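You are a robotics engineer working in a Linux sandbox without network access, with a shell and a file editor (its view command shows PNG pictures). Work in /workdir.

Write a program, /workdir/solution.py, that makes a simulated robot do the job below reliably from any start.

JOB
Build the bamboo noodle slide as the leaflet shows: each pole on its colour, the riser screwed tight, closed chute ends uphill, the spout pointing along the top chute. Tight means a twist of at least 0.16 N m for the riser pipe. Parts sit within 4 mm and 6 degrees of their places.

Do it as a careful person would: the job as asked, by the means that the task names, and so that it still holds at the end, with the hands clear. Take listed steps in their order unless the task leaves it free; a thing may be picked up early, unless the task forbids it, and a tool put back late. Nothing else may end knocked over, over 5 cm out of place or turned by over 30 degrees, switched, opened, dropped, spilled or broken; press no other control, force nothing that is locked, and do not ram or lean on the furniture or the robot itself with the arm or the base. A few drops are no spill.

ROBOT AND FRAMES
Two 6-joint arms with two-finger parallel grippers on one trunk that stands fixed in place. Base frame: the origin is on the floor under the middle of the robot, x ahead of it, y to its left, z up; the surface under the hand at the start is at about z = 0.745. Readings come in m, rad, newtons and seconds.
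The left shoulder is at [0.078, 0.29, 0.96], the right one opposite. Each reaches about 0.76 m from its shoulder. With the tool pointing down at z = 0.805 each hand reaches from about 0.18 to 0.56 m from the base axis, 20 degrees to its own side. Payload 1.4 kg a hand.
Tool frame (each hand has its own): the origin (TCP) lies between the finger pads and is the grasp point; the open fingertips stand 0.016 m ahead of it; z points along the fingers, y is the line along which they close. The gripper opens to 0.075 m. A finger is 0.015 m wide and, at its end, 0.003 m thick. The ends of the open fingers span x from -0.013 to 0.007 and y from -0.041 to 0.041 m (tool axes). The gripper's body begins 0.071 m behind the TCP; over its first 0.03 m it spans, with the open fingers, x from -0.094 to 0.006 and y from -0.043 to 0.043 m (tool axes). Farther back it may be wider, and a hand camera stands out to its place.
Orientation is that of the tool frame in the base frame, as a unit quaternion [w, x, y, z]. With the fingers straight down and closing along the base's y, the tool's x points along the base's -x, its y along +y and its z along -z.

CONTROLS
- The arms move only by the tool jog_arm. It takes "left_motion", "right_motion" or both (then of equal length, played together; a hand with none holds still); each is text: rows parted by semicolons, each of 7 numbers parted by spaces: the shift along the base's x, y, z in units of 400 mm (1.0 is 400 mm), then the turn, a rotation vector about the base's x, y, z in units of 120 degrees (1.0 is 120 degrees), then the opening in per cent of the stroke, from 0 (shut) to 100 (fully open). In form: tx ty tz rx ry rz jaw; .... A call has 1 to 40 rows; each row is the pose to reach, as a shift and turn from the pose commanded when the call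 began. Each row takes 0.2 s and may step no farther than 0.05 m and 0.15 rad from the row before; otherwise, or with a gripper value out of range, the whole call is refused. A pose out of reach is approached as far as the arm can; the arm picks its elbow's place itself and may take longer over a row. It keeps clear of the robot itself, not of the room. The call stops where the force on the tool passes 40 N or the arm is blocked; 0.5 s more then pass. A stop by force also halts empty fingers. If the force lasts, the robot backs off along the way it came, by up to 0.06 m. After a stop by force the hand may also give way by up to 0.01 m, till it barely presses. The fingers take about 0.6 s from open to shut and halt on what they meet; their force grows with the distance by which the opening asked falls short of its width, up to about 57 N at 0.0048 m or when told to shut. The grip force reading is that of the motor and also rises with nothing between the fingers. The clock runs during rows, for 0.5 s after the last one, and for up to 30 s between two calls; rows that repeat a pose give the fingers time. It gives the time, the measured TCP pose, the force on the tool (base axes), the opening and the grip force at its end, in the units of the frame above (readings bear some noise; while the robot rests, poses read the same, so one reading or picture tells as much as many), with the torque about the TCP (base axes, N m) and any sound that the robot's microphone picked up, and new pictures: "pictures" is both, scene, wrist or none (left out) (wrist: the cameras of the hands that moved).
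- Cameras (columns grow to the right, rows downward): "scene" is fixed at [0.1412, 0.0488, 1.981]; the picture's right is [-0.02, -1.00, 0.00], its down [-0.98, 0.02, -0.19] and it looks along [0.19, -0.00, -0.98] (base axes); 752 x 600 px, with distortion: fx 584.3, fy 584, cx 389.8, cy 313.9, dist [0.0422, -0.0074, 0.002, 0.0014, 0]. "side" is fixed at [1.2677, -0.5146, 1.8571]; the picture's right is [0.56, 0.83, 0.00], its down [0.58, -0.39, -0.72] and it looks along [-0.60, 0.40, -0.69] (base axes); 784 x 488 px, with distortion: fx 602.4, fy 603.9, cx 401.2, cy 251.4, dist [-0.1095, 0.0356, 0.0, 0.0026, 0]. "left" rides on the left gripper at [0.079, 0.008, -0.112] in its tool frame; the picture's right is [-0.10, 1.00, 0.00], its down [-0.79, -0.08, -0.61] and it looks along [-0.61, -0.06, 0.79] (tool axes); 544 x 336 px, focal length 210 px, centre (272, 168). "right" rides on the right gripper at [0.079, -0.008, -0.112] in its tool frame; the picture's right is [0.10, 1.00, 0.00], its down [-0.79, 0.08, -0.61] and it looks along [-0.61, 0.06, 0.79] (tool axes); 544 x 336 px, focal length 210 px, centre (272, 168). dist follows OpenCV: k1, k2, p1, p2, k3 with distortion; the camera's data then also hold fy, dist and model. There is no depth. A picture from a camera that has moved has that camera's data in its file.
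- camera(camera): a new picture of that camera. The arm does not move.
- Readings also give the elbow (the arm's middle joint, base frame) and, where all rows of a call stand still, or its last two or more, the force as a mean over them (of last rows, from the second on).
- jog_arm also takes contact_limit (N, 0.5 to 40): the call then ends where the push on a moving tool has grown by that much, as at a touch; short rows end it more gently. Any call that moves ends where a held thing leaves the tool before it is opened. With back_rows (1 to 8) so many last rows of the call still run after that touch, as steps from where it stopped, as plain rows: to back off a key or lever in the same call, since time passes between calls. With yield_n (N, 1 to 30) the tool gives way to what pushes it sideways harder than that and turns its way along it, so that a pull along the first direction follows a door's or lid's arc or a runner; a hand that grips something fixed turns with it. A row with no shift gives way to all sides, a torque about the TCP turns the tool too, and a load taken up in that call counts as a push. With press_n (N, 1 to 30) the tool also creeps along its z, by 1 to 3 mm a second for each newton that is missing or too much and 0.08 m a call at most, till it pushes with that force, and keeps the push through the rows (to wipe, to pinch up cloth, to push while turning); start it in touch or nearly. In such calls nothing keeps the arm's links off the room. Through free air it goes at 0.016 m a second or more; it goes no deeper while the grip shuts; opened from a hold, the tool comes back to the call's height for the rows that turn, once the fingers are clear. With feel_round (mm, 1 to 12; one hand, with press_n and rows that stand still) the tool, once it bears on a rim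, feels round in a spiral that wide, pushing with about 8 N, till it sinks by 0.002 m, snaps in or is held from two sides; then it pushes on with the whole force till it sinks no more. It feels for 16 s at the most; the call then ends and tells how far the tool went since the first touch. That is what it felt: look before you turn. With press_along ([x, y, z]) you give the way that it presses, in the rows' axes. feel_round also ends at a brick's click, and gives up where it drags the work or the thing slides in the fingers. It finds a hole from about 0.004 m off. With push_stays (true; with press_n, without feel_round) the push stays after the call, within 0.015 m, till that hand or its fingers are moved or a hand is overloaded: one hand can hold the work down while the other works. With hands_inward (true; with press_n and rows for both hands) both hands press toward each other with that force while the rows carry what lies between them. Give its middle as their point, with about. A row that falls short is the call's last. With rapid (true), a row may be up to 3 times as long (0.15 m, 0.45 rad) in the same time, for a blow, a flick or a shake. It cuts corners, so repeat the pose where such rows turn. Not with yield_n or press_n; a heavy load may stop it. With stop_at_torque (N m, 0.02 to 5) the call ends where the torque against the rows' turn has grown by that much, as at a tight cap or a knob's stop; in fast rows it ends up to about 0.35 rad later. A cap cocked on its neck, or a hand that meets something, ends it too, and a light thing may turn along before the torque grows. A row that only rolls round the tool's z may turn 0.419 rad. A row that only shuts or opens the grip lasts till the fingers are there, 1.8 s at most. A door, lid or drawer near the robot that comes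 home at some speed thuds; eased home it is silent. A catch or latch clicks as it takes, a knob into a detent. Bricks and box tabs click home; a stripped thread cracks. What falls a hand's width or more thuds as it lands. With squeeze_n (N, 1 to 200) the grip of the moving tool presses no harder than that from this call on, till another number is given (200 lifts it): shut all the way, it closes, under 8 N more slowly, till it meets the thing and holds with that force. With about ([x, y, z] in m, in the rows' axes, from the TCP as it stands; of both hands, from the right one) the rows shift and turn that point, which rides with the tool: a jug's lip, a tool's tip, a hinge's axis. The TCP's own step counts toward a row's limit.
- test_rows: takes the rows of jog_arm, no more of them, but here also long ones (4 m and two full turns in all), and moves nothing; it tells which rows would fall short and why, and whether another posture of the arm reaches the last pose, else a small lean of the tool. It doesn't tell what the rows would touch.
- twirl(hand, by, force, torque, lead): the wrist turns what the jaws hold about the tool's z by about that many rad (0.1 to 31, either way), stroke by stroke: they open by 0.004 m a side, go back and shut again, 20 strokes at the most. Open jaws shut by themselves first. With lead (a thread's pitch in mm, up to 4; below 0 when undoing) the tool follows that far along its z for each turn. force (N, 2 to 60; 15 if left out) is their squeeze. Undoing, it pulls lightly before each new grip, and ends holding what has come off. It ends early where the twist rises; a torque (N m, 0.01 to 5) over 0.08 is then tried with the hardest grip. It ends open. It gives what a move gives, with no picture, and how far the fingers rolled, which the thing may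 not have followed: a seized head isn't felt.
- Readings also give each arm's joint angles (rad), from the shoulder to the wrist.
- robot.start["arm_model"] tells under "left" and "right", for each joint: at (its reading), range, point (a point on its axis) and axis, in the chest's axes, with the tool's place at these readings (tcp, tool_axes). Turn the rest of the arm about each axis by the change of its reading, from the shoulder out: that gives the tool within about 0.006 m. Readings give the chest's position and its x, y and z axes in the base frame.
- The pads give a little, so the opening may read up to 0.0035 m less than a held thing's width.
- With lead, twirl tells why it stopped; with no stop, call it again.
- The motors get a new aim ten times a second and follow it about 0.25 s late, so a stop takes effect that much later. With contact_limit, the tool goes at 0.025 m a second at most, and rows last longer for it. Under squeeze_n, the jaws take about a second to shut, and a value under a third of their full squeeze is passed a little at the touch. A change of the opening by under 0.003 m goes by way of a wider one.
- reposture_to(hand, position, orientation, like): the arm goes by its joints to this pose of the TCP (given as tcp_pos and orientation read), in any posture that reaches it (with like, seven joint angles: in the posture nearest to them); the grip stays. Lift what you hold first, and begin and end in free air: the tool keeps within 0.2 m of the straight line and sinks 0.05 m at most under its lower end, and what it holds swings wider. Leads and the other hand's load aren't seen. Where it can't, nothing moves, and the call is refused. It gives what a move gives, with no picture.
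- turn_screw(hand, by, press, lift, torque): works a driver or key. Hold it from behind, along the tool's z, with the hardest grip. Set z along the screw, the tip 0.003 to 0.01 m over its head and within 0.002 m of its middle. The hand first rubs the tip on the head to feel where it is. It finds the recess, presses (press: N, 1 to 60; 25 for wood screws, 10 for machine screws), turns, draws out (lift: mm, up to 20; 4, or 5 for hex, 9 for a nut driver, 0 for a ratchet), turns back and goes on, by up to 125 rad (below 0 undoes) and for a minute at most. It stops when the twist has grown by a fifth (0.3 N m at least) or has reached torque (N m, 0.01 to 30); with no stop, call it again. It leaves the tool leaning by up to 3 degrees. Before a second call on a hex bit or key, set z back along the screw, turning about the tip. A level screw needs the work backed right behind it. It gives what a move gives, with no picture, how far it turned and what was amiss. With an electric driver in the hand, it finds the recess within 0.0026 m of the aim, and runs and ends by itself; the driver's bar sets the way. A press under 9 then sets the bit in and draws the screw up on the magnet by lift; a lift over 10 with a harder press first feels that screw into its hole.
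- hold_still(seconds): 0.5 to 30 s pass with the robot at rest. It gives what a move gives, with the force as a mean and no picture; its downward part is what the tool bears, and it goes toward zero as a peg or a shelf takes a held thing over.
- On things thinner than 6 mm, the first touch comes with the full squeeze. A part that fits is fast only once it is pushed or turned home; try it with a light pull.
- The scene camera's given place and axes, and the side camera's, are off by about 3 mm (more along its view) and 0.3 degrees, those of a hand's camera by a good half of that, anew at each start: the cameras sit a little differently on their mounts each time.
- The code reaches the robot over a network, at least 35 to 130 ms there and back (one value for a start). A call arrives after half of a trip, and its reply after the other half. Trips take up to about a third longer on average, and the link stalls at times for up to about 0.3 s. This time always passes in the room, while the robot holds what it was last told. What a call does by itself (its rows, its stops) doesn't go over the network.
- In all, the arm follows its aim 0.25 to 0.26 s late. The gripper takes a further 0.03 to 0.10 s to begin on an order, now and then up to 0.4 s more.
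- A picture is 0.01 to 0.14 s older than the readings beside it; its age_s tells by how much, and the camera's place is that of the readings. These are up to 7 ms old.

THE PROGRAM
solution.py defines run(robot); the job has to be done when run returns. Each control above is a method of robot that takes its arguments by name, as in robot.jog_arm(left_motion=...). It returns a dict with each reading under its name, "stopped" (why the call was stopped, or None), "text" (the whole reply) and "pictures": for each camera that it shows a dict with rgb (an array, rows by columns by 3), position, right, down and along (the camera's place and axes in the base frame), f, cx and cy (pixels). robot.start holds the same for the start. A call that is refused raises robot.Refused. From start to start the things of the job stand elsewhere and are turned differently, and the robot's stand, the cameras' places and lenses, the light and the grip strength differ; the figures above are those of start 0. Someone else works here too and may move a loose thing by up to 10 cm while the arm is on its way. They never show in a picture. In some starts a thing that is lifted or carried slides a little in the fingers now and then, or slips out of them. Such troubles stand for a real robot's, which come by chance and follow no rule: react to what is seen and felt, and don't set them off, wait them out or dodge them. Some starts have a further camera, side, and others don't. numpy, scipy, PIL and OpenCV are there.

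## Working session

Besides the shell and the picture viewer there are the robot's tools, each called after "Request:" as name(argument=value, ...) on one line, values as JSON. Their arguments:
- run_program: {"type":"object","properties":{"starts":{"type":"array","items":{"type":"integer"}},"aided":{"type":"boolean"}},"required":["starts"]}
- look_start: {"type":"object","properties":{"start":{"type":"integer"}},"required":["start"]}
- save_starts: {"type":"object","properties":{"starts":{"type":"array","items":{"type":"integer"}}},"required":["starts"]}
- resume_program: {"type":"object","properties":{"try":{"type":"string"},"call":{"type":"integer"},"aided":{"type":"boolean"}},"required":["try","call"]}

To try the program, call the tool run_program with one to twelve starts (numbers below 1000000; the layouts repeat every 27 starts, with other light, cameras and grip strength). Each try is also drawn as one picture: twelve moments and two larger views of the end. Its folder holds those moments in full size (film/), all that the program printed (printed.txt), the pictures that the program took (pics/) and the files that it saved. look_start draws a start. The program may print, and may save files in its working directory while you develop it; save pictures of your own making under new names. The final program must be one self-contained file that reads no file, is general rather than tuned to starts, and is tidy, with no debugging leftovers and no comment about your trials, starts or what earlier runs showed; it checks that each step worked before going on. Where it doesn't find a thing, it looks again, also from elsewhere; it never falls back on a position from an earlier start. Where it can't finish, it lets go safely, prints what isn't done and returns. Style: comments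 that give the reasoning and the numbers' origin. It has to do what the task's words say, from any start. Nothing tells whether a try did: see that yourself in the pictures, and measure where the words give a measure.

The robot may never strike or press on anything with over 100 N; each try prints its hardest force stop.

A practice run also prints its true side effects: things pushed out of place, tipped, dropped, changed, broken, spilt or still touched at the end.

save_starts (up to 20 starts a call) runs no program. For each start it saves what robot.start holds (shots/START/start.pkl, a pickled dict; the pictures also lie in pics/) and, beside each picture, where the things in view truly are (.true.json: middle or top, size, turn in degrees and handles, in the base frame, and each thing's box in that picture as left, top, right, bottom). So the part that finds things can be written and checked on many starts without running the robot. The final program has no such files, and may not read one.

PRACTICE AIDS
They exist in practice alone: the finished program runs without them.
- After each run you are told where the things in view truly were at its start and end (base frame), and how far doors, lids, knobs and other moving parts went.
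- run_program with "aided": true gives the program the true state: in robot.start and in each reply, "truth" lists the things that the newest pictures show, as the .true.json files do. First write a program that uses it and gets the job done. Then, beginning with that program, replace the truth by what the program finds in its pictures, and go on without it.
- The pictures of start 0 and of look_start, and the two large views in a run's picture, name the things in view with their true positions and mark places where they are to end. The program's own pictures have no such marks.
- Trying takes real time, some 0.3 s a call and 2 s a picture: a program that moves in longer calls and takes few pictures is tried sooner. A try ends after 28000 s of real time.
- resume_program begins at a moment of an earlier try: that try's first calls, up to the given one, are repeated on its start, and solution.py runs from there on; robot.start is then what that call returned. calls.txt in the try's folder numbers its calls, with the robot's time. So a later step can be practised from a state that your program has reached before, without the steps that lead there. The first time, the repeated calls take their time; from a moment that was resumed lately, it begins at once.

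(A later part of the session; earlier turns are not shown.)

```bash
cd /workdir; cat m/50_world.py m/55_sites.py m/60_plan.py
```

```text
# ------------------------------------------------------------------------------------------- world

BENCH_SHAPE = Shape(box((0.15, -0.7, 0.7), (0.85, 1.0, TABLE_Z), "bench"))
SHELF = (-0.2, -0.44, 0.796), (0.166, 0.44, 0.858)      # the arms stand on it; it overhangs the bench
SHELF_SHAPE = Shape(box(*SHELF, "robot"))


class World:
    """The robot and the things around it, as far as they are known."""

    def __init__(self, start):
        self.belief = belief = Belief()
        self.arms = [Arm(belief, "left"), Arm(belief, "right")]
        self.read(start)
        self.surveying = True
        self.cameras = {}
        for name, picture in start["pictures"].items():
            camera = self.cameras[name] = Body(belief, name)
            camera.grey, camera.greys, camera.looks = None, [], 0
            arm = {a.name: a for a in self.arms}.get(name)
            if arm:
                mount = inv(arm.as_read(arm.q)) @ given_pose(picture)
                camera.put(arm, arm.pose() @ mount, spread([0.002] * 3, [0.003] * 3))
                arm.camera = camera
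            else:
                camera.put(None, given_pose(picture), spread(0.003, 0.003, 0.005, [0.004] * 3))
        self.board, self.rack, self.leaflet, self.riser, self.tub, self.strainer, self.spout = (
            Body(belief, name, kind()) for name, kind in (
                ("board", board_kind), ("rack", rack_kind), ("leaflet", leaflet_kind), ("riser", riser_kind),
                ("tub", tub_kind), ("strainer", strainer_kind), ("spout", spout_kind)))
        self.poles = {c: Body(belief, c + " pole", pole_kind(c)) for c in PEGS}
        self.chutes = {s: Body(belief, s + " chute", chute_kind(s)) for s in CHUTE_LONG}
        self.forks = [Body(belief, "fork", fork_kind()) for _ in PEGS]
        self.things = [self.board, self.rack, self.leaflet, self.riser, self.tub, self.strainer, self.spout,
                       *self.poles.values(), *self.chutes.values(), *self.forks]

    def read(self, reply):
        for arm in self.arms:
            arm.read(reply)

    def other(self, arm):
        return self.arms[arm is self.arms[0]]

    def known(self, but=()):
        return [b for b in self.things if b.T is not None and b not in but]

    def robot_shapes(self, camera):
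        fingers = [f for arm in self.arms for f in arm.fingers()]
        return fingers + [s for arm in self.arms for s in arm.hull(arm is not camera.parent)]

    def rays(self, view, first):
        return Rays(view, first + view.robot + [(BENCH_SHAPE, np.eye(4)), (SHELF_SHAPE, np.eye(4))])

    def scenery(self, but=()):
        return [(b.kind.shape, b.pose()) for b in self.known(but)]

    def balance(self, view):
        """Learns the camera's colour for the bench: the commonest near-grey where it should be."""
        bare = self.rays(view, self.scenery()).image(6)[1] == BENCH
        L = np.log(cv2.blur(view.rgb, (3, 3))[::6, ::6][bare] + 4)
        chroma, middle = -np.diff(L), np.zeros(2)
        for width in (0.22, 0.12, 0.07):
            near = (norm(chroma - middle) < width) & (L[:, 1] > 3.6) & (L[:, 1] < 5.2)
            if near.sum() < 30:
                break
            middle = np.median(chroma[near], 0)
        else:
            level = np.percentile(L[near, 1], 60)
            view.camera.greys.append((near.sum(), level + middle[0], level, level - middle[1]))
        greys = np.array(view.camera.greys or [(1, 4.4, 4.4, 4.4)])
        view.camera.grey = np.average(greys[:, 1:], 0, greys[:, 0]).astype(np.float32)

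    def view(self, name, picture):
        view = View(picture, self.cameras[name])
        view.robot, view.camera.lens = self.robot_shapes(view.camera), view
        if len(view.camera.greys) < 8:
            self.balance(view)
        return view

    def observe(self, view):
        """Corrects the whole belief by a picture of the present moment."""
        camera, belief, bodies = view.camera, self.belief, self.known()
        taken = np.zeros(len(belief.P))
        camera.looks += 1
        reach, doubted = 30, set()
        for last in (False, False, False, True):
            view.T, view.robot = camera.pose(), self.robot_shapes(camera)
            shapes = self.scenery()
            rays = self.rays(view, shapes)
            nodes = list(enumerate(bodies))
            if camera.parent and camera.looks <= 4:
                # Its own fingers show how a hand's camera sits on its mount.
                first = len(bodies) + 2 * self.arms.index(camera.parent)
                nodes += [(first, camera.parent), (first + 1, camera.parent)]
            pairs = [(node, Trace(rays, i, *(shapes + view.robot)[i])) for i, node in nodes if node not in doubted]
            pairs = [(node, trace) for node, trace in pairs if trace.count >= 8]
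            if not pairs:
                return view
            back, moves = adjoint(inv(view.T)), camera.jacobian()
            step, loss, ys = align([t for _, t in pairs], [back @ (node.jacobian() - moves) for node, _ in pairs],
                                   belief.P, taken, reach)
            belief.correct(step - taken)
            taken = step
            widest = max(trace.reach for _, trace in pairs)
            reach = max(2, widest / 3)
            for (node, trace), y in zip(pairs, ys):
                hits, count = trace.confirmed(y)
                view.seen[node] = hits, count
            failed = {node for node, _ in pairs if node in bodies and view.seen[node][0] < 0.3 * view.seen[node][1]}
            if widest < 4:
                if not failed:
                    break
                doubted |= failed
        belief.P -= loss
        belief.P = (belief.P + belief.P.T) / 2
        view.T = camera.pose()
        return view



    def foresee(self, arm, q, bodies, A):
        """The variance of A times the state that would be left after a look from this posture."""
        camera, known, P = arm.camera, self.known(), self.belief.P
        now, arm.q = arm.q, q
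        view = copy.copy(camera.lens)
        view.T, view.robot = camera.pose(), self.robot_shapes(camera)
        rays, moves = self.rays(view, self.scenery()), camera.jacobian()
        arm.q = now
        for body in bodies:
            trace = Trace(rays, known.index(body), body.kind.shape, body.pose())
            if trace.count >= 8:
                JP = np.pad(adjoint(inv(view.T)) @ (body.jacobian() - moves), ((0, 1), (0, 0)))
                S, JP = JP @ P @ JP.T + trace.floor, JP @ P
                H = (trace.J.T * trace.weight * trace.telling / 2) @ trace.J
                P = P - JP.T @ np.linalg.solve(np.eye(7) + H @ S, H) @ JP
        return np.trace(A @ P @ A.T)
# ------------------------------------------------------------------------------------------- sites

class Site:
    """Where a part belongs: a pose on a support, and how far it slides down into it."""

    def __init__(self, support, local, depth):
        self.support, self.local, self.depth = support, local, depth

    def pose(self):
        return self.local if self.support is None else self.support.pose() @ self.local

    def miss(self, part):
        """The part's pose in the site's frame, turned to the nearest of the ways that look alike."""
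        m = inv(self.pose()) @ part.pose()
        yaw = heading(m)
        return m @ turn(2, (wrap(yaw, part.kind.period) if part.kind.period else 0.0) - yaw)

    def doubt(self, part):
        """How the state moves the part against the site, as a twist about the part's foot."""
        J = part.jacobian() - (0 if self.support is None else self.support.jacobian())
        return adjoint(inv(part.pose())) @ J


# The leaflet's chutes in its order: the upper and the lower fork that each lies in, and how far its
# closed end stands out uphill of the upper one in the leaflet's plan.
RUNS = {"medium": ("red", "post", 0.049), "short": ("blue", "white", 0.035), "long": ("yellow", "black", 0.05)}


def chute_place(size):
    upper, lower, overhang = RUNS[size]
    a, b = (np.r_[PEGS.get(k, POST), POLE_LONG.get(k, POST_HIGH) + SADDLE_HIGH] for k in (upper, lower))
    slope = math.asin(unit(a - b)[2])
    # It rests on the downhill edge of each saddle, 11 mm from the saddle's middle.
    frame = shift(*a + 0.011 * math.tan(slope) * UP) @ turn(2, math.atan2(*(b - a)[1::-1])) @ turn(1, slope)
    return frame @ shift(CHUTE_LONG[size] / 2 - (overhang + CHUTE_DEEP * math.sin(slope)) / math.cos(slope))


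def leaflet_steps(world):
    """The leaflet's steps in order. Each lists its sites, and for each site the parts that fit it."""
    board = world.board
    riser = [(Site(board, shift(*STUD, FLANGE_HIGH), STUD_HIGH - FLANGE_HIGH), [world.riser])]
    poles = [(Site(board, shift(*PEGS[c]), PEG_HIGH), [pole]) for c, pole in world.poles.items()]
    forks = [(Site(world.poles[c], shift(z=POLE_LONG[c]) @ turn(2, heading(chute_place(size))), PIN_HIGH), world.forks)
             for size, run in RUNS.items() for c in run[:2] if c in PEGS]
    tub = [(Site(board, shift(*TUB_SEAT), 0.008), [world.tub])]
    strainer = [(Site(world.tub, shift(z=TUB_HIGH - STRAINER_HIGH + RIM_THICK), STRAINER_HIGH - RIM_THICK), [world.strainer])]
    chutes = [[(Site(board, chute_place(size), 0.01), [world.chutes[size]])] for size in RUNS]
    spout = [(Site(world.riser, shift(z=RISER_LONG) @ turn(2, heading(chute_place("long"))), NIPPLE_HIGH), [world.spout])]
    return [riser, poles, forks, tub, strainer, *chutes, spout]
# ---------------------------------------------------------------------------------------- planning

FURNITURE = [block(*SHELF), drum(0.045, 0.8, 2.0, -0.01),
             drum(0.06, 0.8, 1.0, 0.06, 0.3), drum(0.06, 0.8, 1.0, 0.06, -0.3),
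             # Other people's work stands beyond these lines.
             block((0.15, 0.78, 0.6), (2, 2, 1.05)), block((0.15, -2, 0.6), (2, -0.7, 1.05))]
FAR = 0.04                                    # larger gaps are not told apart
JOINT_REACH = np.array([0.5, 0.5, 0.45, 0.3, 0.22, 0.14])     # rough lever of each joint


def gaps(solids, points, radii):
    """Gap between each ball and the nearest solid; points is (..., balls, 3)."""
    P, r = points.reshape(-1, 3), np.broadcast_to(radii, points.shape[:-1]).ravel()
    gap = np.full(len(P), FAR)
    if not len(P):
        return gap.reshape(points.shape[:-1])
    lo, hi = (P - r[:, None] - FAR).T.copy(), (P + r[:, None] + FAR).T.copy()
    least, most = lo.min(1), hi.max(1)
    for T, half, corner, pad in solids:
        extent = np.abs(T[:3, :3]) @ half + pad
        a, b = T[:3, 3] - extent, T[:3, 3] + extent
        if (a > most).any() or (b < least).any():
            continue
        k = np.flatnonzero((lo[2] < b[2]) & (lo[1] < b[1]) & (hi[1] > a[1]) & (lo[0] < b[0]) & (hi[0] > a[0]))
        d = np.abs((P[k] - T[:3, 3]) @ T[:3, :3]) - half + [corner, corner, 0]
        flat = np.hypot(*np.maximum(d[:, :2], 0).T) + np.minimum(d[:, :2].max(1), 0) - corner
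        full = np.hypot(np.maximum(flat, 0), np.maximum(d[:, 2], 0)) + np.minimum(np.maximum(flat, d[:, 2]), 0)
        gap[k] = np.minimum(gap[k], full - pad - r[k])
    return gap.reshape(points.shape[:-1])


def placed(solids, T):
    return [s._replace(T=T @ s.T) for s in solids]


def capsule(a, b, r):
    return Solid(along(a, b), np.array([0, 0, math.dist(a, b) / 2]), 0.0, r)


def arm_solids(arm, q, opening):
    frames = arm.links(q)
    solids = [s for link, a, b, r in RODS + [UPPER_ARM] for s in placed([capsule(a, b, r)], frames[link])]
    hand = [block((-0.094, -0.048, -0.098), (0.007, 0.048, -0.066))]
    for (z0, back, thick), (z1, _, _) in zip(FINGER, FINGER[1:]):
        hand += [block((back, y, z0), (0.007, y + thick, z1)) for y in (opening / 2, -opening / 2 - thick)]
    return solids + placed(hand, frames[6])


ARM_BALLS = [(link, beads(a, b, r)) for link, a, b, r in RODS if link < 6]
FINGER_COUNT = 2 * len(FINGER_BALLS)


class Room:
    """What one arm has to keep off."""

    def __init__(self, world, arm, but=(), extra=(), alone=False):
        self.arm, other = arm, world.other(arm)
        bodies = [b for b in world.known(but) if b.parent is not arm and not (alone and b.parent is other)]
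        self.solids = FURNITURE + [s for b in bodies for s in placed(b.kind.solids, b.pose())] + list(extra)
        if not alone:
            self.solids += arm_solids(other, other.q, other.width)
        self.opaque = list(self.solids)
        # As long as things are missing, the room that they may take up is shunned.
        if world.leaflet.T is None or world.rack.T is None:
            self.solids.append(block((0.55 if world.rack.T is not None else 0.39, -1, 0.6), (2, 1, 1.03)))
        if world.surveying:
            self.solids.append(block((0.15, -1, 0.6), (2, 1, 0.8 if world.board.T is not None else 0.87)))

    def gap(self, q, opening, load=None):
        """Least gap at each posture. The load is given as balls in the tool frame.

        The fingertips are placed more exactly than the rest, which therefore counts as fatter."""
        frames = self.arm.links(q)
        balls = hand_balls(0.0)
        balls[FINGER_COUNT:, 3] += 0.003
        part = np.zeros(len(balls))
        part[:FINGER_COUNT] = np.sign(balls[:FINGER_COUNT, 1]) / 2
        if load is not None:
            balls, part = np.vstack([balls, load]), np.r_[part, np.zeros(len(load))]
        tool = frames[..., 6, :, :]
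        points = apply(tool, balls[:, :3]) + tool[..., None, :3, 1] * (np.asarray(opening)[..., None] * part)[..., None]
        upper = apply(inv(frames[..., 1, :, :]), points)
        upper[..., 2] -= upper[..., 2].clip(0, 0.264)
        own = (norm(upper) - balls[:, 3] - UPPER_ARM[3]).min(-1)
        points = np.concatenate([points] + [apply(frames[..., k, :, :], b[:, :3]) for k, b in ARM_BALLS], -2)
        radii = np.concatenate([balls[:, 3]] + [b[:, 3] + 0.005 for _, b in ARM_BALLS])
        # Heights are known best of all, so for the fingertips a gap to the bench counts threefold.
        over = points[..., 2] - radii - TABLE_Z
        over[..., :FINGER_COUNT] *= 3
        return np.minimum(np.minimum(gaps(self.solids, points, radii), over).min(-1), own)


def load_balls(arm):
    if arm.load is None:
        return None
    balls = arm.load.kind.balls
    return np.c_[apply(arm.load.T, balls[:, :3]), balls[:, 3]]


def span(a, b):
    return norm((b - a) * JOINT_REACH)


def route(room, start, goal, opening, load=None):
    """Postures between which the arm can move straight by its joints, or None.

    The straight way is tried first, then the shortest way through postures strewn around it."""
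    arm, ends = room.arm, np.array([start, goal])
    at_ends = room.gap(ends, opening, load)

    def clear(q):
        # 18 mm are kept for the arm's lag, and less only next to an end that has less.
        wanted = np.minimum(0.018, (at_ends - 0.002 + 0.08 * span(q[:, None], ends)).min(1))
        return room.gap(q, opening, load) > wanted

    def joined(a, b):
        return clear(np.linspace(a, b, int(span(a, b) / 0.012) + 2)).all()

    if joined(start, goal):
        return ends
    rng = np.random.default_rng(0)
    for count in (500, 2500):
        share = rng.uniform(-0.6, 1.6, (count, 1)).clip(0, 1)
        q = start + share * (goal - start)
        size = rng.uniform(0.02, 0.2 if count < 1000 else 0.3, (count, 1))
        away = size * (unit(rng.normal(size=(count, 3))) + 0.6 * UP)
        lifted, ok = arm.solve(shift(*away.T) @ arm.links(q)[:, 6])
        bent = q + rng.normal(size=(count, 6)) * size * [2, 2, 2, 3, 2, 2] - size * [0, 2, 0, 0, 0, 0]
        nodes = np.vstack([lifted[ok], bent[arm.slack(bent) > 0.05]])
        nodes = rng.permutation(nodes[nodes[:, 2] > 0.55])
        nodes = np.vstack([ends, nodes[clear(nodes)][:count // 4]])
        length = span(nodes[:, None], nodes)
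        cost, tried = length + length ** 2 + 0.01, set()
        for _ in range(count // 3):
            before = dijkstra(cost, indices=0, return_predecessors=True)[1]
            if before[1] < 0:
                break
            way = [1]
            while way[-1]:
                way.append(before[way[-1]])
            for i, j in zip(way, way[1:]):
                if (i, j) not in tried and not joined(nodes[i], nodes[j]):
                    cost[i, j] = cost[j, i] = 0
                    break
                tried.add((i, j))
            else:
                short = [0]
                while short[-1] != 1:
                    short.append(next(k for k, k2 in zip(way, way[1:])
                                      if k2 == short[-1] or joined(nodes[short[-1]], nodes[k])))
                return nodes[short]
    return None


def strain(arm, q):
    """Cost of a posture near a joint's stop or with the elbow nearly straight."""
    return np.maximum(0.3 - arm.slack(q), 0) * 3 + np.maximum(0.9 - q[..., 2], 0) * 2


def crowding(gap):
    return np.where(gap > 0.002, 0.004 / np.maximum(gap, 0.002) - 0.1, np.inf)


RISE, BACK_OFF = 0.04, 0.055

# A grip put to use at a site: the tool's pose is the site's, times copy, times the grip's own.
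# The open hand comes from the offset way_in; slide is the part's way out from under the shelf.
# "before" is the same grip at the site that the part comes from.
Hold = namedtuple("Hold", "cost arm grip copy way_in slide before", defaults=[None] * 4)


def way_from_under(solids, kind, T):
    """The level move that gets a part out from under the shelf and keeps best off other things."""
    points = apply(T, kind.shape.points)
    under = points[(np.abs(points[:, 1]) < SHELF[1][1] + 0.01) & (points[:, 2] < SHELF[0][2] + 0.003)]
    need = SHELF[1][0] + 0.01 - under[:, 0].min(initial=1)
    if need <= 0:
        return np.zeros(3)
    ways = need * np.c_[np.ones(9), np.linspace(-1.2, 1.2, 9), np.zeros(9)]
    balls = apply(T, kind.balls[:, :3]) + ways[:, None, None] * np.array([0.5, 1])[:, None, None]
    free = gaps(solids, balls, kind.balls[:, 3]).min((1, 2))
    return ways[np.argmax(np.minimum(free, 0.012) - 0.1 * norm(ways))]


def holds(world, part, site, offers, taking=False):
    """Those of the offered holds that work at the site, with its cost added, the cheapest first.

    Taking and putting down are the same path, run both ways: the open hand comes in or leaves
    along its own z or upright, and the closed hand lifts or lowers the part upright."""
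    kind, T, found = part.kind, site.pose(), []
    copy_, skew = grid(np.arange(len(kind.copies)), kind.skews if taking and T[2, 2] > 0.9 else [0.0])
    copies, own = kind.copies[copy_] @ turn(2, skew), placed(kind.solids, T)
    top = apply(T, kind.shape.points)[:, 2].max()
    body = hand_balls(0.0)[FINGER_COUNT:]
    for arm in world.arms:
        mine = [hold for hold in offers if hold.arm is arm]
        if not mine:
            continue
        tools = T @ copies[:, None] @ np.array([hold.grip.T for hold in mine])
        q, ok = arm.solve(tools, 0.06)
        ok[ok] = gaps(own, apply(tools[ok], body[:, :3]), body[:, 3]).min(-1) > 0.004
        if not ok.any():
            continue
        (c, g), q = np.nonzero(ok), q[ok]
        # The strainer is gripped just over the tub's rim, so the tub must not count against it.
        room = Room(world, arm, [part] + [world.tub] * (site.support is world.tub), alone=True)
        opening = np.minimum(np.array([hold.grip.opening for hold in mine])[g] + 0.06 * np.abs(skew[c]), STROKE)
        gap = room.gap(q, opening)
        c, g, q, opening, gap = (a[gap > 0.002] for a in (c, g, q, opening, gap))
        if not len(c):
            continue
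        tool = tools[c, g]

        def sweep(steps):
            postures, fine = arm.solve(shift(*np.moveaxis(np.array(steps), -1, 0)) @ tool, 0.03)
            return np.where(fine.all(0), room.gap(postures, opening).min(0), -1), postures[-1]

        ways = np.array([-BACK_OFF * tool[:, :3, 2], np.tile(BACK_OFF * UP, (len(tool), 1))])
        free = np.array([sweep([way * share for share in (0.3, 0.65, 1)])[0] for way in ways])
        # Upright, the fingers only get clear of the part if they hold it near its top.
        free[1, (tool[:, 2, 3] < top - 0.035) | (np.abs(tool[:, 2, 1]) > 0.1) | (skew[c] != 0)] = -1
        way_in = ways[(free[1] > free[0] + 0.002) * 1, np.arange(len(tool))]
        slide = way_from_under(room.solids[1:], kind, T) if taking else np.zeros(3)
        lifted, high = sweep([[slide + share * RISE * UP] for share in (0.0 if slide.any() else 0.5, 1)])
        cost = (np.array([hold.cost for hold in mine])[g] + crowding(np.min([gap, free.max(0), lifted], 0))
                + np.maximum(strain(arm, q), strain(arm, high)) + 2.5 * np.abs(skew[c]))
        order = np.argsort(cost)[:np.isfinite(cost).sum()]
        for k in order[np.unique(g[order], return_index=True)[1]]:
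            grip = mine[g[k]].grip._replace(opening=opening[k])
            found.append(Hold(cost[k], arm, grip, copies[c[k]], way_in[k], slide, mine[g[k]]))
    return sorted(found, key=lambda hold: hold.cost)


def level_under(world, xy, but=()):
    """Height of the surface that a thing at these places would rest on."""
    z = np.full(len(xy), TABLE_Z)
    for body in (world.board, world.rack):
        if body.T is not None and body not in but:
            plate = body.kind.solids[0]
            local = apply(inv(body.pose() @ plate.T), np.c_[xy, z])
            z[(np.abs(local[:, :2]) < plate.half[:2]).all(1)] = (body.pose() @ plate.T)[2, 3] + plate.half[2]
    return z


def stations(world, part, rests, rng):
    """Free places on the bench or the board at which a part can be set down to be gripped anew."""
    kind, (x, y) = part.kind, world.board.T[:2, 3]
    plates = (world.board, world.rack)
    solids = [s for b in world.known([part]) for s in placed(b.kind.solids[b in plates:], b.pose())]
    # The bench is sure to reach this far around the board.
    lo, hi = np.array([max(x - 0.125, SHELF[1][0] + 0.01), y - 0.46]), np.array([x + 0.3, y + 0.5])
    for _ in range(4000):
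        T = shift(*rng.uniform(lo, hi)) @ turn(2, rng.uniform(-PI, PI)) @ rests[rng.integers(len(rests))]
        balls, r = apply(T, kind.balls[:, :3]), kind.balls[:, 3:]
        rim = np.vstack([balls[:, :2] + (r + 0.006) * way for way in ((1, 0), (-1, 0), (0, 1), (0, -1))])
        level = level_under(world, rim)
        if np.ptp(level) == 0 and (rim > lo).all() and (rim < hi).all():
            column = balls + UP * (level[0] + np.array([0, 0.03, 0.06]))[:, None, None]
            if gaps(solids, column, r[:, 0]).min() > 0.015:
                yield Site(None, shift(z=level[0]) @ T, 0.0)


# One transfer of a part: the hold is the one at the site, and its "before" the one to take it with.
Move = namedtuple("Move", "cost part site hold")
REGRIP = 1.2                                   # what setting a part down and taking it again costs


def next_move(world, part, goal, rng, whim=0.0, direct=False):
    """The first transfer on the cheapest way to the goal, or None. Whim varies a second try."""
    offers = [Hold(grip.cost + whim * rng.random(), arm, grip) for arm in world.arms for grip in part.kind.grips]
    if part.parent in world.arms:
        taken = [Hold(0.0, part.parent, part.parent.grip._replace(T=inv(part.T)))]
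    else:
        taken = holds(world, part, Site(None, part.pose(), 0.0), offers, taking=True)
    moves = [Move(hold.cost, part, goal, hold) for hold in holds(world, part, goal, taken)[:1]]
    if direct or not taken or (moves and moves[0].cost < taken[0].cost + REGRIP):
        return moves[0] if moves else None
    final = holds(world, part, goal, offers)
    # A part that has fallen over may have to be turned up in two steps.
    steady = [rest for rest in part.kind.rests if part.kind.shape.middle[2] < 0.1 or rest[2, 2] < 0.5]
    for rests, then, extra in ((steady[:1], final, 0), (steady, final, 0), (steady, offers, 5)):
        for k, site in zip(range(300), stations(world, part, rests, rng)):
            up = holds(world, part, site, then)[:1]
            for down in holds(world, part, site, taken)[:1] if up else ():
                lean = extra * (2 - site.local[2, 2])
                moves.append(Move(down.cost + REGRIP + up[0].cost + lean, part, site, down))
            if moves and min(move.cost for move in moves) < taken[0].cost + REGRIP + 0.8 + k / 40:
                break
        if moves:
            return min(moves, key=lambda move: move.cost)
    return None
```

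```bash
cd /workdir; cat m/65_find.py m/70_rig.py m/75_hands.py; cat x/common.py feas.py build.py rec.py
```

```text
# ----------------------------------------------------------------------------------------- finding

BENCH_AREA = (0.16, -0.68), (0.82, 0.76)


class Clue:
    """What a picture shows that the known things do not explain."""

    def __init__(self, world, view, but):
        self.view, self.step = view, 2
        self.scenery = world.scenery(but)
        self.depth, paint, _ = (a.astype(np.float32) for a in world.rays(view, self.scenery).image(self.step))
        self.tint = view.tint(view.rgb[::self.step, ::self.step])
        known = paint > ROBOT
        self.explained = np.maximum(likeness(self.tint, paint.astype(int)) * known, 0.25).astype(np.float32)
        # Paper is nearly as grey as the bench; its print tells it apart.
        light = self.tint[..., 2]
        busy = cv2.blur(np.minimum(np.abs(light - cv2.blur(light, (3, 3))) / 0.06, 1), (7, 7))
        other = cv2.dilate(((paint > BENCH) | (light > 0.9)).astype(np.uint8), np.ones((5, 5)))
        self.gains = {MATERIAL["paper"]: np.where(other, np.float32(-0.2), busy - 0.3)}

    def gain(self, paint):
        if paint not in self.gains:
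            self.gains[paint] = cv2.GaussianBlur(likeness(self.tint, paint) - self.explained, (3, 3), 0.6)
        return self.gains[paint]

    def cover(self, shape, poses, count):
        """For each pose: how much better the picture is explained with the shape there, and how much
        of it is in sight. Both count as 1 for a shape that is fully seen and large enough."""
        points, normals, paint, area = shape.scatter(count)
        T = inv(self.view.T) @ poses
        P = apply(T, points)
        facing = -((normals @ np.swapaxes(T[:, :3, :3], 1, 2)) * P).sum(-1)
        pixels = np.maximum(facing, 0) * area * self.view.f[0] ** 2 / np.maximum(P[..., 2], 0.05) ** 3
        uv = self.view.pixels(P) / self.step
        weight = pixels / (pixels.sum(1, keepdims=True) + 200)
        weight *= self.view.shows(P) & (sample(self.depth, np.round(uv)) > P[..., 2] - 0.012)
        gain = np.zeros(weight.shape)
        for m in set(paint):
            gain[:, paint == m] = sample(self.gain(m), uv[:, paint == m])
        return (weight * gain).sum(1), weight.sum(1)


def fit(world, shape, clues, T, covariance):
    """Moves a shape onto the edges of the pictures: its pose and the counts of Trace.confirmed."""
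    taken, counts = np.zeros(6), np.zeros(2)
    for width, reach in ((1, None), (0.4, None), (0, 4), (0, 2.5)):
        at = T @ twist(taken)
        traces = [Trace(world.rays(c.view, [(shape, at)] + c.scenery), 0, shape, at) for c in clues]
        traces = [t for t in traces if t.count >= 8]
        if not traces:
            break
        jacobians = [adjoint(inv(t.view.T) @ at) for t in traces]
        if reach is None:
            # Many poses are tried at first, so that a nearer but wrong edge does not catch the fit.
            steps = np.random.default_rng(0).multivariate_normal(0 * taken, width ** 2 * covariance, 800, method="eigh")
            votes = np.zeros(len(steps))
            for trace, J in zip(traces, jacobians):
                moves = (steps @ (trace.J[:, :6] @ J).T).astype(np.float32)
                trace.scan(np.clip(2.5 * moves.std() + 1, 2, 25))
                k = slice(None, None, trace.count // 120 + 1)
                miss = (trace.offset[k] - moves[:, k, None]) / (1 + trace.reach / 12)
                votes += (trace.score[k] / (1 + miss ** 2)).max(-1).mean(-1) * trace.count ** 0.5
            T = at @ twist(steps[votes.argmax()])
            continue
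        for trace in traces:
            trace.floor[3:6, 3:6] += np.eye(3) * (0.5 / trace.view.f[0]) ** 2
        taken, _, ys = align(traces, jacobians, covariance, taken, reach)
        counts = np.sum([t.confirmed(y) for t, y in zip(traces, ys)], 0)
    return T @ twist(taken), counts


Find = namedtuple("Find", "T merit cover edges")


def search(world, body, views, rests=None, area=BENCH_AREA, kind=None, yaws=None):
    """The pose within the area that explains the pictures best, or None if none is convincing.

    Colours pick a few places out of a grid of all places and turns; edges then decide."""
    kind = kind or body.kind
    shape, clues = kind.shape, [Clue(world, view, [body]) for view in views]
    others = [s for b in world.known([body]) for s in placed(b.kind.solids, b.pose())]
    step = np.clip(shape.radius / 5, 0.007, 0.018)
    places = np.c_[tuple(grid(*(np.arange(a, b, step) for a, b in zip(*area))))]
    paints = [m for m in set(shape.paint) if shape.areas[shape.paint == m].sum() > 0.2 * shape.areas.sum()]
    guesses = []
    for rest in rests or kind.rests[:1]:
        middle = apply(rest, shape.middle)
        period = 2 * PI if abs(rest[2, 2]) < 0.5 else kind.period
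        swing = min(1.3 * step / shape.radius, 0.3) if period else 0.0

        def poses(x):
            return (shift(x[:, 0], x[:, 1], level_under(world, x[:, :2], [body])) @ turn(2, x[:, 2])
                    @ shift(-middle[0], -middle[1]) @ rest)

        def score(x, count):
            return np.concatenate([sum(c.cover(shape, poses(part), count)[0] for c in clues)
                                   for part in np.array_split(x, len(x) // 3000 + 1)])

        # Only places where some picture has the right colour are worth turning the shape at.
        spots, hint = np.c_[places, level_under(world, places, [body]) + middle[2]], np.zeros(len(places))
        for clue in clues:
            P = apply(inv(clue.view.T), spots)
            best = cv2.dilate(np.max([clue.gain(m) for m in paints], 0), np.ones((3, 3)))
            hint += sample(best, clue.view.pixels(P) / clue.step) * clue.view.shows(P)
        k = np.argsort(-hint)[:1500]
        i, yaw = grid(k[hint[k] > 0.1], np.arange(*yaws or (0, period - 1e-6), swing) if period else [0.0])
        if not len(i):
            continue
        x = np.c_[places[i], yaw]
        x = x[np.argsort(-score(x, 60))[:400]]
        x = x[unlike(x, 2 * step, 2 * swing)[:16]]
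        for size in (0.6, 0.3):
            moves = np.unique(np.c_[tuple(grid(*[(-1, 0, 1)] * 3))] * [step, step, swing] * size, axis=0)
            tried = x[:, None] + moves
            scores = score(tried.reshape(-1, 3), 160).reshape(len(x), -1)
            x = tried[np.arange(len(x)), scores.argmax(1)]
        for k in np.argsort(-scores.max(1))[unlike(x[np.argsort(-scores.max(1))], 2 * step, 2 * swing)]:
            T = poses(x[k:k + 1])[0]
            if kind.balls is None or gaps(others, apply(T, kind.balls[:, :3]), kind.balls[:, 3]).min() > -0.014:
                guesses.append((scores[k].max(), T, swing))
    guesses.sort(key=lambda guess: -guess[0])

    def fitted(T, swing):
        A = adjoint(inv(T) @ shift(*apply(T, shape.middle)))
        return judge(world, shape, clues, T, A @ spread([0.7 * step] * 2, 0.0003, 0.003, 0.003, 0.7 * swing) @ A.T), swing

    finds = [fitted(T, swing) for value, T, swing in guesses[:6] if value > max(0.5 * guesses[0][0], 0.03)]
    if not finds:
        return None
    best, swing = max(finds, key=lambda find: find[0].merit)
    for _ in range(2 if best.edges < 0.8 else 0):
        best = max(best, fitted(best.T, swing)[0], key=lambda find: find.merit)
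    return best if best.cover > 0.08 and best.edges > 0.45 else None


def judge(world, shape, clues, T, covariance):
    T, (hits, count) = fit(world, shape, clues, T, covariance)
    gain, sight = np.sum([c.cover(shape, T[None], 300) for c in clues], 0)[:, 0]
    edges = hits / (count + 6)
    return Find(T, max(gain, 0) ** 0.5 * edges ** 2, gain / (sight + 0.15), edges)


def unlike(x, distance, angle):
    """Indices of the rows (x, y, turn) that are not close to an earlier one."""
    close = (norm(x[:, None, :2] - x[:, :2]) < distance) & (np.abs(wrap(x[:, None, 2] - x[:, 2])) <= angle)
    return np.flatnonzero(~np.tril(close, -1).any(1))


def find(world, body, views, **how):
    """Searches for a thing that is not yet known and takes it into the world."""
    found = search(world, body, views, **how) if body.T is None else None
    if found:
        body.put(None, found.T, np.zeros((6, 6)))
        body.loosen(body.lying(0.005, 0.02 + 0.001 / body.kind.shape.radius))
        body.found = found
    return bool(found)


def find_all(world, views):
    """Looks for all that is not yet known, large things first, since they explain most."""
    pipes = {**world.poles, "riser": world.riser}
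    slots = {pipes[name]: shift(*at, RACK_THICK) for name, at in RACK_SLOTS.items()}
    full = world.rack.kind.pieces + [moved(T, piece) for pipe, T in slots.items() for piece in pipe.kind.pieces]
    if find(world, world.rack, views, kind=Kind(full, [])):
        for pipe, T in slots.items():
            pipe.put(world.rack, world.rack.pose() @ T, spread(0.0007, 0.0007, 0.0003, 0.008, 0.008, 0))
    for body in [world.tub, world.strainer] + [world.chutes[s] for s in ("long", "medium", "short")] + [world.spout]:
        find(world, body, views)
    for fork in world.forks:
        if fork.T is None and not find(world, fork, views):
            break
    # The leaflet stands behind the board and faces the robot.
    x, y = world.board.T[:2, 3]
    find(world, world.leaflet, views, area=((x + 0.17, y - 0.35), (x + 0.55, y + 0.35)), yaws=(-0.4, 0.4))
# ------------------------------------------------------------------------------------------ moving

class Trouble(Exception):
    """A step did not go as planned."""


def paced(arm, postures, stride):
    """Rows along a fine row of postures. None is longer than its stride or than jog_arm allows."""
    T = arm.as_read(postures)
    rows = np.max([span(postures[:-1], postures[1:]) / stride, norm(np.diff(T[:, :3, 3], axis=0)) / 0.045,
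                   norm(rotvec(T[1:] @ inv(T[:-1]))) / 0.13], 0)
    time = np.r_[0, np.cumsum(rows + 1e-9)]
    ticks = np.linspace(0, time[-1], math.ceil(time[-1]) + 1)[1:]
    return np.stack([np.interp(ticks, time, joint) for joint in postures.T], -1)


def viewpoints(world, arm, target, near, far, margin, extra=(), through=(), steep=-0.2, count=2000):
    """Postures in free air from which the hand's camera has the point in clear sight."""
    rng = np.random.default_rng(arm.camera.looks)
    x, y = target[:2] - arm.shoulder[:2, 3]
    tool = aim(math.atan2(y, x) + rng.uniform(-1.5, 1.5, count), rng.uniform(-0.7, 1.4, count),
               rng.uniform(-1.8, 1.8, count) * rng.uniform(0, 1, count))
    # The fingers fill the lower half of the picture.
    ray = unit(np.c_[rng.uniform(-0.6, 0.6, count), rng.uniform(-0.5, -0.2, count), np.ones(count)])
    ray = (tool @ arm.camera.T)[:, :3, :3] @ ray[..., None] * rng.uniform(near, far, (count, 1, 1))
    eye = target - ray[..., 0]
    tool[:, :3, 3] = eye - tool[:, :3, :3] @ arm.camera.T[:3, 3]
    q, ok = arm.solve(tool, 0.15)
    ok &= unit(ray[..., 0])[:, 2] < -steep
    ok[ok] = Room(world, arm, extra=extra).gap(q[ok], arm.opening, load_balls(arm)) > margin
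    line = eye[ok, None] + ray[ok, None, :, 0] * np.linspace(0.05, 0.9, 24)[:, None]
    return q[ok][gaps(Room(world, arm, through).opaque, line, 0.0).min(-1) > 0.002]


class Rig:
    """Moves the robot and takes its pictures, and keeps the world up to date with both."""

    def __init__(self, robot):
        self.robot, self.world = robot, World(robot.start)
        self.fixed = [name for name, camera in self.world.cameras.items() if camera.parent is None]

    def shoot(self, name):
        return self.world.view(name, self.robot.camera(camera=name)["pictures"][name])

    def look(self, *names):
        return [self.world.observe(self.shoot(name)) for name in names]

    def jog(self, arm, postures, **options):
        """Plays the postures and tells why that was stopped, or None."""
        # The last row is repeated so that the arm is at rest when it is read.
        postures = np.vstack([postures, postures[-1:]])
        while len(postures):
            here, poses = arm.as_read(arm.aimed), arm.as_read(postures[:40])
            turns = rotvec(poses @ inv(here))
            n = max(1, np.cumprod(norm(turns) < 2.6).sum())
            rows = np.c_[(poses[:n, :3, 3] - here[:3, 3]) / 0.4, turns[:n] / (120 * DEG),
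                         np.full(n, 100 * arm.opening / STROKE)]
            text = ";".join(" ".join("%.6f" % value for value in row) for row in rows)
            self.reply = self.robot.jog_arm(**{arm.name + "_motion": text}, **options)
            self.world.read(self.reply)
            arm.aimed, postures = postures[n - 1], postures[n:]
            if self.reply["stopped"] or "press_n" in options:
                arm.aimed = arm.q
                return self.reply["stopped"]
        return None

    def jaws(self, arm, opening, **options):
        arm.opening = min(opening, STROKE)
        self.jog(arm, [arm.aimed], **options)

    def glide(self, arm, T, stride=0.012, **options):
        """Moves the tool along a straight line."""
        start = arm.links(arm.aimed)[6]
        q, ok = arm.solve(np.array([between(start, T, share) for share in np.linspace(0, 1, 17)]), 0.0)
        if not ok[1:].all():
            raise Trouble("a straight move is out of the %s arm's reach" % arm.name)
        return self.jog(arm, paced(arm, q, stride), **options)

    def settle(self, arm, T, about=(0, 0, 0), tolerance=0.0006):
        """Friction holds the arm some millimetres off its command; what is missing is added to it."""
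        for _ in range(4):
            here = arm.pose()
            if math.dist(apply(here, about), apply(T, about)) < tolerance and norm(rotvec(T @ inv(here))) < 0.012:
                break
            arm.aimed = arm.q
            self.glide(arm, T)

    def travel(self, arm, goal, but=()):
        """Moves to a posture by a way that keeps off everything; slowly where it is narrow."""
        room, load = Room(self.world, arm, but), load_balls(arm)
        opening = arm.width if arm.load else arm.opening
        way = route(room, arm.aimed, goal, opening, load)
        if way is None:
            raise Trouble("the %s arm finds no free way" % arm.name)
        rows = []
        for a, b in zip(way, way[1:]):
            fine = np.linspace(a, b, int(span(a, b) / 0.006) + 2)
            gap = minimum_filter1d(room.gap(fine, opening, load), 9)
            rows += list(paced(arm, fine, np.clip(1.2 * gap[1:], 0.012, 0.05))) + [b] * int(gap[-1] < 0.03)
        stop = self.jog(arm, rows)
        if stop:
            raise Trouble("the %s arm was stopped on its way: %s" % (arm.name, stop))

    def park(self, arm):
        """Folds the arm to its own side, out of the fixed cameras' sight of the bench."""
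        rest = np.array([1.3 * arm.side, -0.6, 2.1, 0.9, 0, 0])
        if span(arm.aimed, rest) > 0.02:
            self.travel(arm, rest)

    def travel_to_any(self, arm, postures):
        for q in postures[:4]:
            if route(Room(self.world, arm), arm.aimed, q, arm.opening, load_balls(arm)) is not None:
                self.travel(arm, q)
                return True
        return False

    def glance(self, arm, target, near=0.2, far=0.33, through=()):
        """Takes the hand's camera to a place near its present one from which it sees the point."""
        q = viewpoints(self.world, arm, np.asarray(target, float), near, far, 0.035, through=through, steep=0.5)
        moved_there = self.travel_to_any(arm, q[np.argsort(span(arm.q, q))[::max(1, len(q) // 12)]][1:])
        return self.look(arm.name) if moved_there else []
# ---------------------------------------------------------------------------------------- handling

Hold = namedtuple("Hold", "arm grip copy way_in")


def hold_of(holds, g):
    c = holds.cost[:, g].argmin()
    return Hold(holds.arm, holds.grips[g], c, holds.way_in[c, g])


class Hands(Rig):
    """Takes parts and puts them down."""

    def sight(self, arm):
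        return self.look(arm.name, *self.fixed)

    def take(self, part, hold, squeeze=200):
        world, arm, grip = self.world, hold.arm, hold.grip
        local = part.kind.copies[hold.copy] @ grip.T
        arm.opening = grip.opening
        self.travel(arm, arm.solve(shift(*hold.way_in) @ part.pose() @ local)[0])
        views = self.look(arm.name)
        say('pregrasp', part.name, views[0].seen.get(part))
        self.glide(arm, part.pose() @ local, contact_limit=12)
        self.look(arm.name)
        say('at', untwist(inv(part.pose() @ local) @ arm.pose()))
        self.settle(arm, part.pose() @ local, tolerance=0.001)
        say('at', untwist(inv(part.pose() @ local) @ arm.pose()), arm.force)
        lies = part.pose() @ part.kind.copies[hold.copy]
        self.jaws(arm, 0.0, squeeze_n=squeeze)
        say('shut', arm.width, grip.width, arm.force, self.reply[arm.name + '_grip_force'])
        # Shutting centres the part and squares it to the pads; along the pads it stays as it was.
        off = untwist(inv(arm.pose()) @ lies @ grip.T) * [1, 0, 1, 0, 1, 0]
        part.put(arm, arm.pose() @ twist(off) @ inv(grip.T), np.zeros((6, 6)))
        part.loosen(part.own(spread(0.0012, 0.0004, 0.0012, 0.015, 0.035, 0.025), arm.pose()))
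        arm.load = part
        self.glide(arm, shift(z=RISE) @ arm.pose())
        v = self.sight(arm)
        say('lifted', arm.width, arm.force, untwist(part.T @ grip.T), [x.seen.get(part) for x in v])

    def watch(self, arm, part, site, extra=()):
        """Brings this arm's camera to where it best tells how the part stands to its site."""
        world = self.world
        target = apply(site.pose(), (0, 0, site.depth))
        bodies = [b for b in (part, site.support) if b]
        q = viewpoints(world, arm, target, 0.13, 0.3, 0.03, extra, bodies)[:14]
        A = site.doubt(part) * np.array([1, 1, 0.5, 0.03, 0.03, 0.03 * bool(part.kind.period)])[:, None]
        left = np.array([world.foresee(arm, posture, bodies, A) for posture in q])
        say('watch', len(q), np.sqrt(np.sort(left)[:3]), np.sqrt(np.trace(A @ world.belief.P @ A.T)))
        return self.travel_to_any(arm, q[np.argsort(left)])

    def hover(self, part, site, hold, above=0.005):
        world, arm = self.world, hold.arm
        other, copy_ = world.other(arm), part.kind.copies[hold.copy]

        def tool(height):
            return shift(z=height) @ site.pose() @ copy_ @ inv(part.T)

        self.travel(arm, arm.solve(tool(max(RISE, site.depth + 0.02)))[0])
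        self.sight(arm)
        self.glide(arm, tool(site.depth + above + 0.004))
        later = [s for T in (tool(0), shift(*hold.way_in) @ tool(0)) for s in arm_solids(arm, arm.solve(T)[0], hold.grip.opening)]
        eyes = [arm.name] + [other.name] * self.watch(other, part, site, later)
        for _ in range(3):
            v = self.look(*eyes)
            m = site.miss(part)
            A = site.doubt(part)
            say('hover', m[:3, 3] * 1e3, m[:2, 2] / DEG, np.sqrt(np.diag(A @ world.belief.P @ A.T))[:3] * 1e3, [x.seen.get(part) for x in v])
            if norm(m[:2, 3]) < 0.0008:
                break
            self.settle(arm, tool(site.depth + above), part.T[:3, 3])
        return tool, eyes

    def release(self, part, site, hold):
        arm = hold.arm
        at = part.pose()
        self.jaws(arm, hold.grip.opening)
        arm.load = None
        if not part.kind.period:
            at = at @ turn(2, -heading(inv(site.pose()) @ at))
        part.put(site.support, at, spread([0.0015] * 3, 0.02, 0.02, 0.03 * bool(part.kind.period)))
        self.look(arm.name)
        self.glide(arm, shift(*hold.way_in) @ arm.pose())
def survey(rig):
    w=rig.world
    for arm in w.arms: rig.park(arm)
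    find(w,w.board,[rig.shoot('scene')],area=((0.2, -0.25), (0.55, 0.4)))
    V=rig.look(*rig.fixed);mark(w,'parked')
    find_all(w,V);say([b.name for b in w.things if b.T is None])
    V=rig.look(*rig.fixed)
    L,R=w.arms
    B=w.board.pose();K=w.rack.pose()
    for arm,ts in((L,[apply(B,(0,0.1,0.02)),apply(B,(0.05,0.4,0.02)),apply(B,(0.22,0.25,0.02)),apply(B,(0.2,0,0.02))]),(R,[apply(B,(0,-0.1,0.02)),apply(K,(-.2,0,.04)),apply(K,(0,-.14,.03)),apply(K,(.11,0,.03)),apply(K,(0.05,.14,.03))])):
        for t in ts:
            v=rig.glance(arm,t,far=.4);V+=v;say(arm.name,len(v),arm.errors[:6].round(3))
        rig.park(arm)
    find_all(w,V);say([b.name for b in w.things if b.T is None]);w.surveying=False;mark(w,'surveyed')
def begin(robot,cls):
    if RESUME:
        spy=spy_on(robot,RESUME[0])
        st=dict(robot.start);st['pictures']={c:robot.camera(camera=c)['pictures'][c] for c in ('scene','right','left','side')}
        spy.start=st;rig=cls(spy);restore(rig.world,base64.b64decode(RESUME[1]))
        for c in st['pictures']: rig.world.view(c,st['pictures'][c])
        return rig
    rig=cls(spy_on(robot));survey(rig);return rig
def direct(w,part,site):
    best=None
    for arm in w.arms:
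        a,b=Holds(w,arm,part,part.pose()),Holds(w,arm,part,site.pose());c=a.best+b.best;g=c.argmin()
        say('plan',part.name,arm.name,a.best.min().round(2),b.best.min().round(2),c[g].round(2))
        if np.isfinite(c[g]) and(best is None or c[g]<best[0]): best=(c[g],hold_of(a,g),hold_of(b,g))
    return best
exec(open('dev.py').read())
Z=np.zeros((6,6))
for s in map(int,sys.argv[1:]):
    w=layout(s);o=[];t=time.time();rng=np.random.default_rng(0);used=[]
    for step in leaflet_steps(w):
        for site,ps in step[::-1]:
            ps=[p for p in ps if p not in used];m=None
            if len(ps)>1:
                ms=[m for p in ps for m in [next_move(w,p,site,rng,direct=True)] if m and m.cost<2]
                ps=[min(ms,key=lambda m:m.cost).part] if ms else ps
            tag=''
            for p in ps:
                for k in range(3):
                    m=next_move(w,p,site,rng)
                    if not m: break
                    tag+=m.hold.arm.name[0]+('%.1f'%m.cost)+' ';p.put(m.site.support,m.site.pose(),Z)
                    if m.site is site: break
                if m: break
            if not m: tag+='FAIL';p.put(site.support,site.pose(),Z)
            if not m or k or m.cost>2: o.append(p.name.split()[0]+':'+tag.strip()+';')
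            used.append(p)
    print(s,'%ds'%(time.time()-t),*o,flush=True)
"""python3 build.py [tail.py [try call]]"""
import sys,glob,pickle,base64
src='\n\n'.join(open(f).read().rstrip('\n')+'\n' for f in sorted(glob.glob('/workdir/m/[1-9]*.py')))
if len(sys.argv)>1:
    src+='\n'+open('/workdir/rec.py').read()
    res=None
    if len(sys.argv)>2:
        f=open(glob.glob('/workdir/runs/'+sys.argv[2]+'*/trace.pkl')[0],'rb')
        while True:
            e=pickle.load(f)
            if e[0]=='mark' and (str(e[1])==sys.argv[3] or e[2]==sys.argv[3]): break
        res=(e[1],base64.b64encode(e[3]).decode());print('resume at call',e[1],e[2])
    src+='\nRESUME=%r\n'%(res,)+open('/workdir/x/common.py').read()+open(sys.argv[1]).read()
open('/workdir/solution.py','w').write(src)
compile(src,'s','exec')
# ---- development recorder
import pickle,time,os,base64,zlib
np.set_printoptions(precision=4,suppress=True,linewidth=170,legacy='1.25')
import re
def snap(w):
    nodes=w.belief.nodes;ix=lambda n:None if n is None else nodes.index(n);out=[]
    for n in nodes:
        d={k:v for k,v in n.__dict__.items() if k not in('belief','kind','parent','load','camera','index','found','lens')}
        for k in('parent','load'):
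            if hasattr(n,k): d['@'+k]=ix(getattr(n,k))
        out.append(d)
    return zlib.compress(pickle.dumps((w.belief.P.astype(np.float64),out,{k:v for k,v in w.__dict__.items() if isinstance(v,(bool,int,float,str))})),1)
def restore(w,s):
    P,out,misc=pickle.loads(zlib.decompress(s));w.belief.P=P;nodes=w.belief.nodes;w.__dict__.update(misc)
    for n,d in zip(nodes,out):
        for k,v in d.items():
            if k[0]=='@': setattr(n,k[1:],None if v is None else nodes[v])
            else: setattr(n,k,v)
def overlay(w,view,sc=2,text=''):
    im=cv2.resize((255*(view.rgb[:,:,::-1]/255)**.7).astype(np.uint8),None,fx=sc,fy=sc,interpolation=cv2.INTER_CUBIC)
    sh=w.scenery();rays=w.rays(view,sh)
    for i,(s,T) in enumerate(sh):
        t=Trace(rays,i,s,T)
        if t.count:
            t.scan(2);ok=(np.minimum(2.5*t.score,1)*np.exp(-(t.offset/1.3)**2)).max(1)>.4
            for u,o,tl in zip(t.uv,ok,t.telling): cv2.circle(im,tuple(int(v) for v in((u+.5)*sc-.5)*16),12,(255,255,0) if o else (255,0,255) if tl else (160,160,160),-1,cv2.LINE_AA,4)
    cv2.putText(im,text,(4,14),0,.5,(0,255,255),1)
    return im
class Spy:
    """counts calls and logs them"""
    def __init__(s,robot,n=0):
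        s._r=robot;s.n=n;s.start=robot.start;s.Refused=robot.Refused;s.t0=time.time();s.tr=0;s.f=open('trace.pkl','wb');s.rig=None;s.clock=0;s.pics=0
    def put(s,*a): pickle.dump(a,s.f);s.f.flush()
    def __getattr__(s,k):
        def f(**kw):
            t=time.time();r=getattr(s._r,k)(**kw);s.tr+=time.time()-t;s.n+=1;s.clock=r.get('clock',s.clock);s.pics+=len(r.get('pictures') or ())
            s.put('call',s.n,k,kw,{a:b for a,b in r.items() if a not in('pictures','scene','side','left','right')})
            if k!='camera':
                t=[l for l in r['text'].split('\n') if not l.startswith(('clock','left_','right_','left joints','right joints','chest','truth'))]
                if t or r['stopped']: note('   [%d]'%s.n,k,{a:b for a,b in kw.items() if 'motion' not in a},'|'.join(t)[:300],'STOP:' if r['stopped'] else '',r['stopped'] or '')
            return r
        return f
def spy_on(robot,n=0):
    global SPY
    SPY=Spy(robot,n);old=World.observe
    def observe(w,view):
        before=snap(w);v=old(w,view);SPY.put('look',SPY.n,view.camera.name,before,snap(w),{b.name+str(b.index.start):c for b,c in v.seen.items()});return v
    World.observe=observe
    return SPY
LOG=[]
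def note(*a):
    if not LOG: LOG.append(open('log.txt','w'))
    print(re.sub(r'(\d\.\d{4})\d+',r'\1',' '.join(map(str,a))),file=LOG[0],flush=True)
def say(*a): note('[%d %.0fs]'%(SPY.n,SPY.clock),*a)
def mark(w,tag): SPY.put('mark',SPY.n,tag,snap(w));say('MARK',tag)
def done(): say('real %.0f s, robot calls %.0f s, %d pics'%(time.time()-SPY.t0,SPY.tr,SPY.pics))
```

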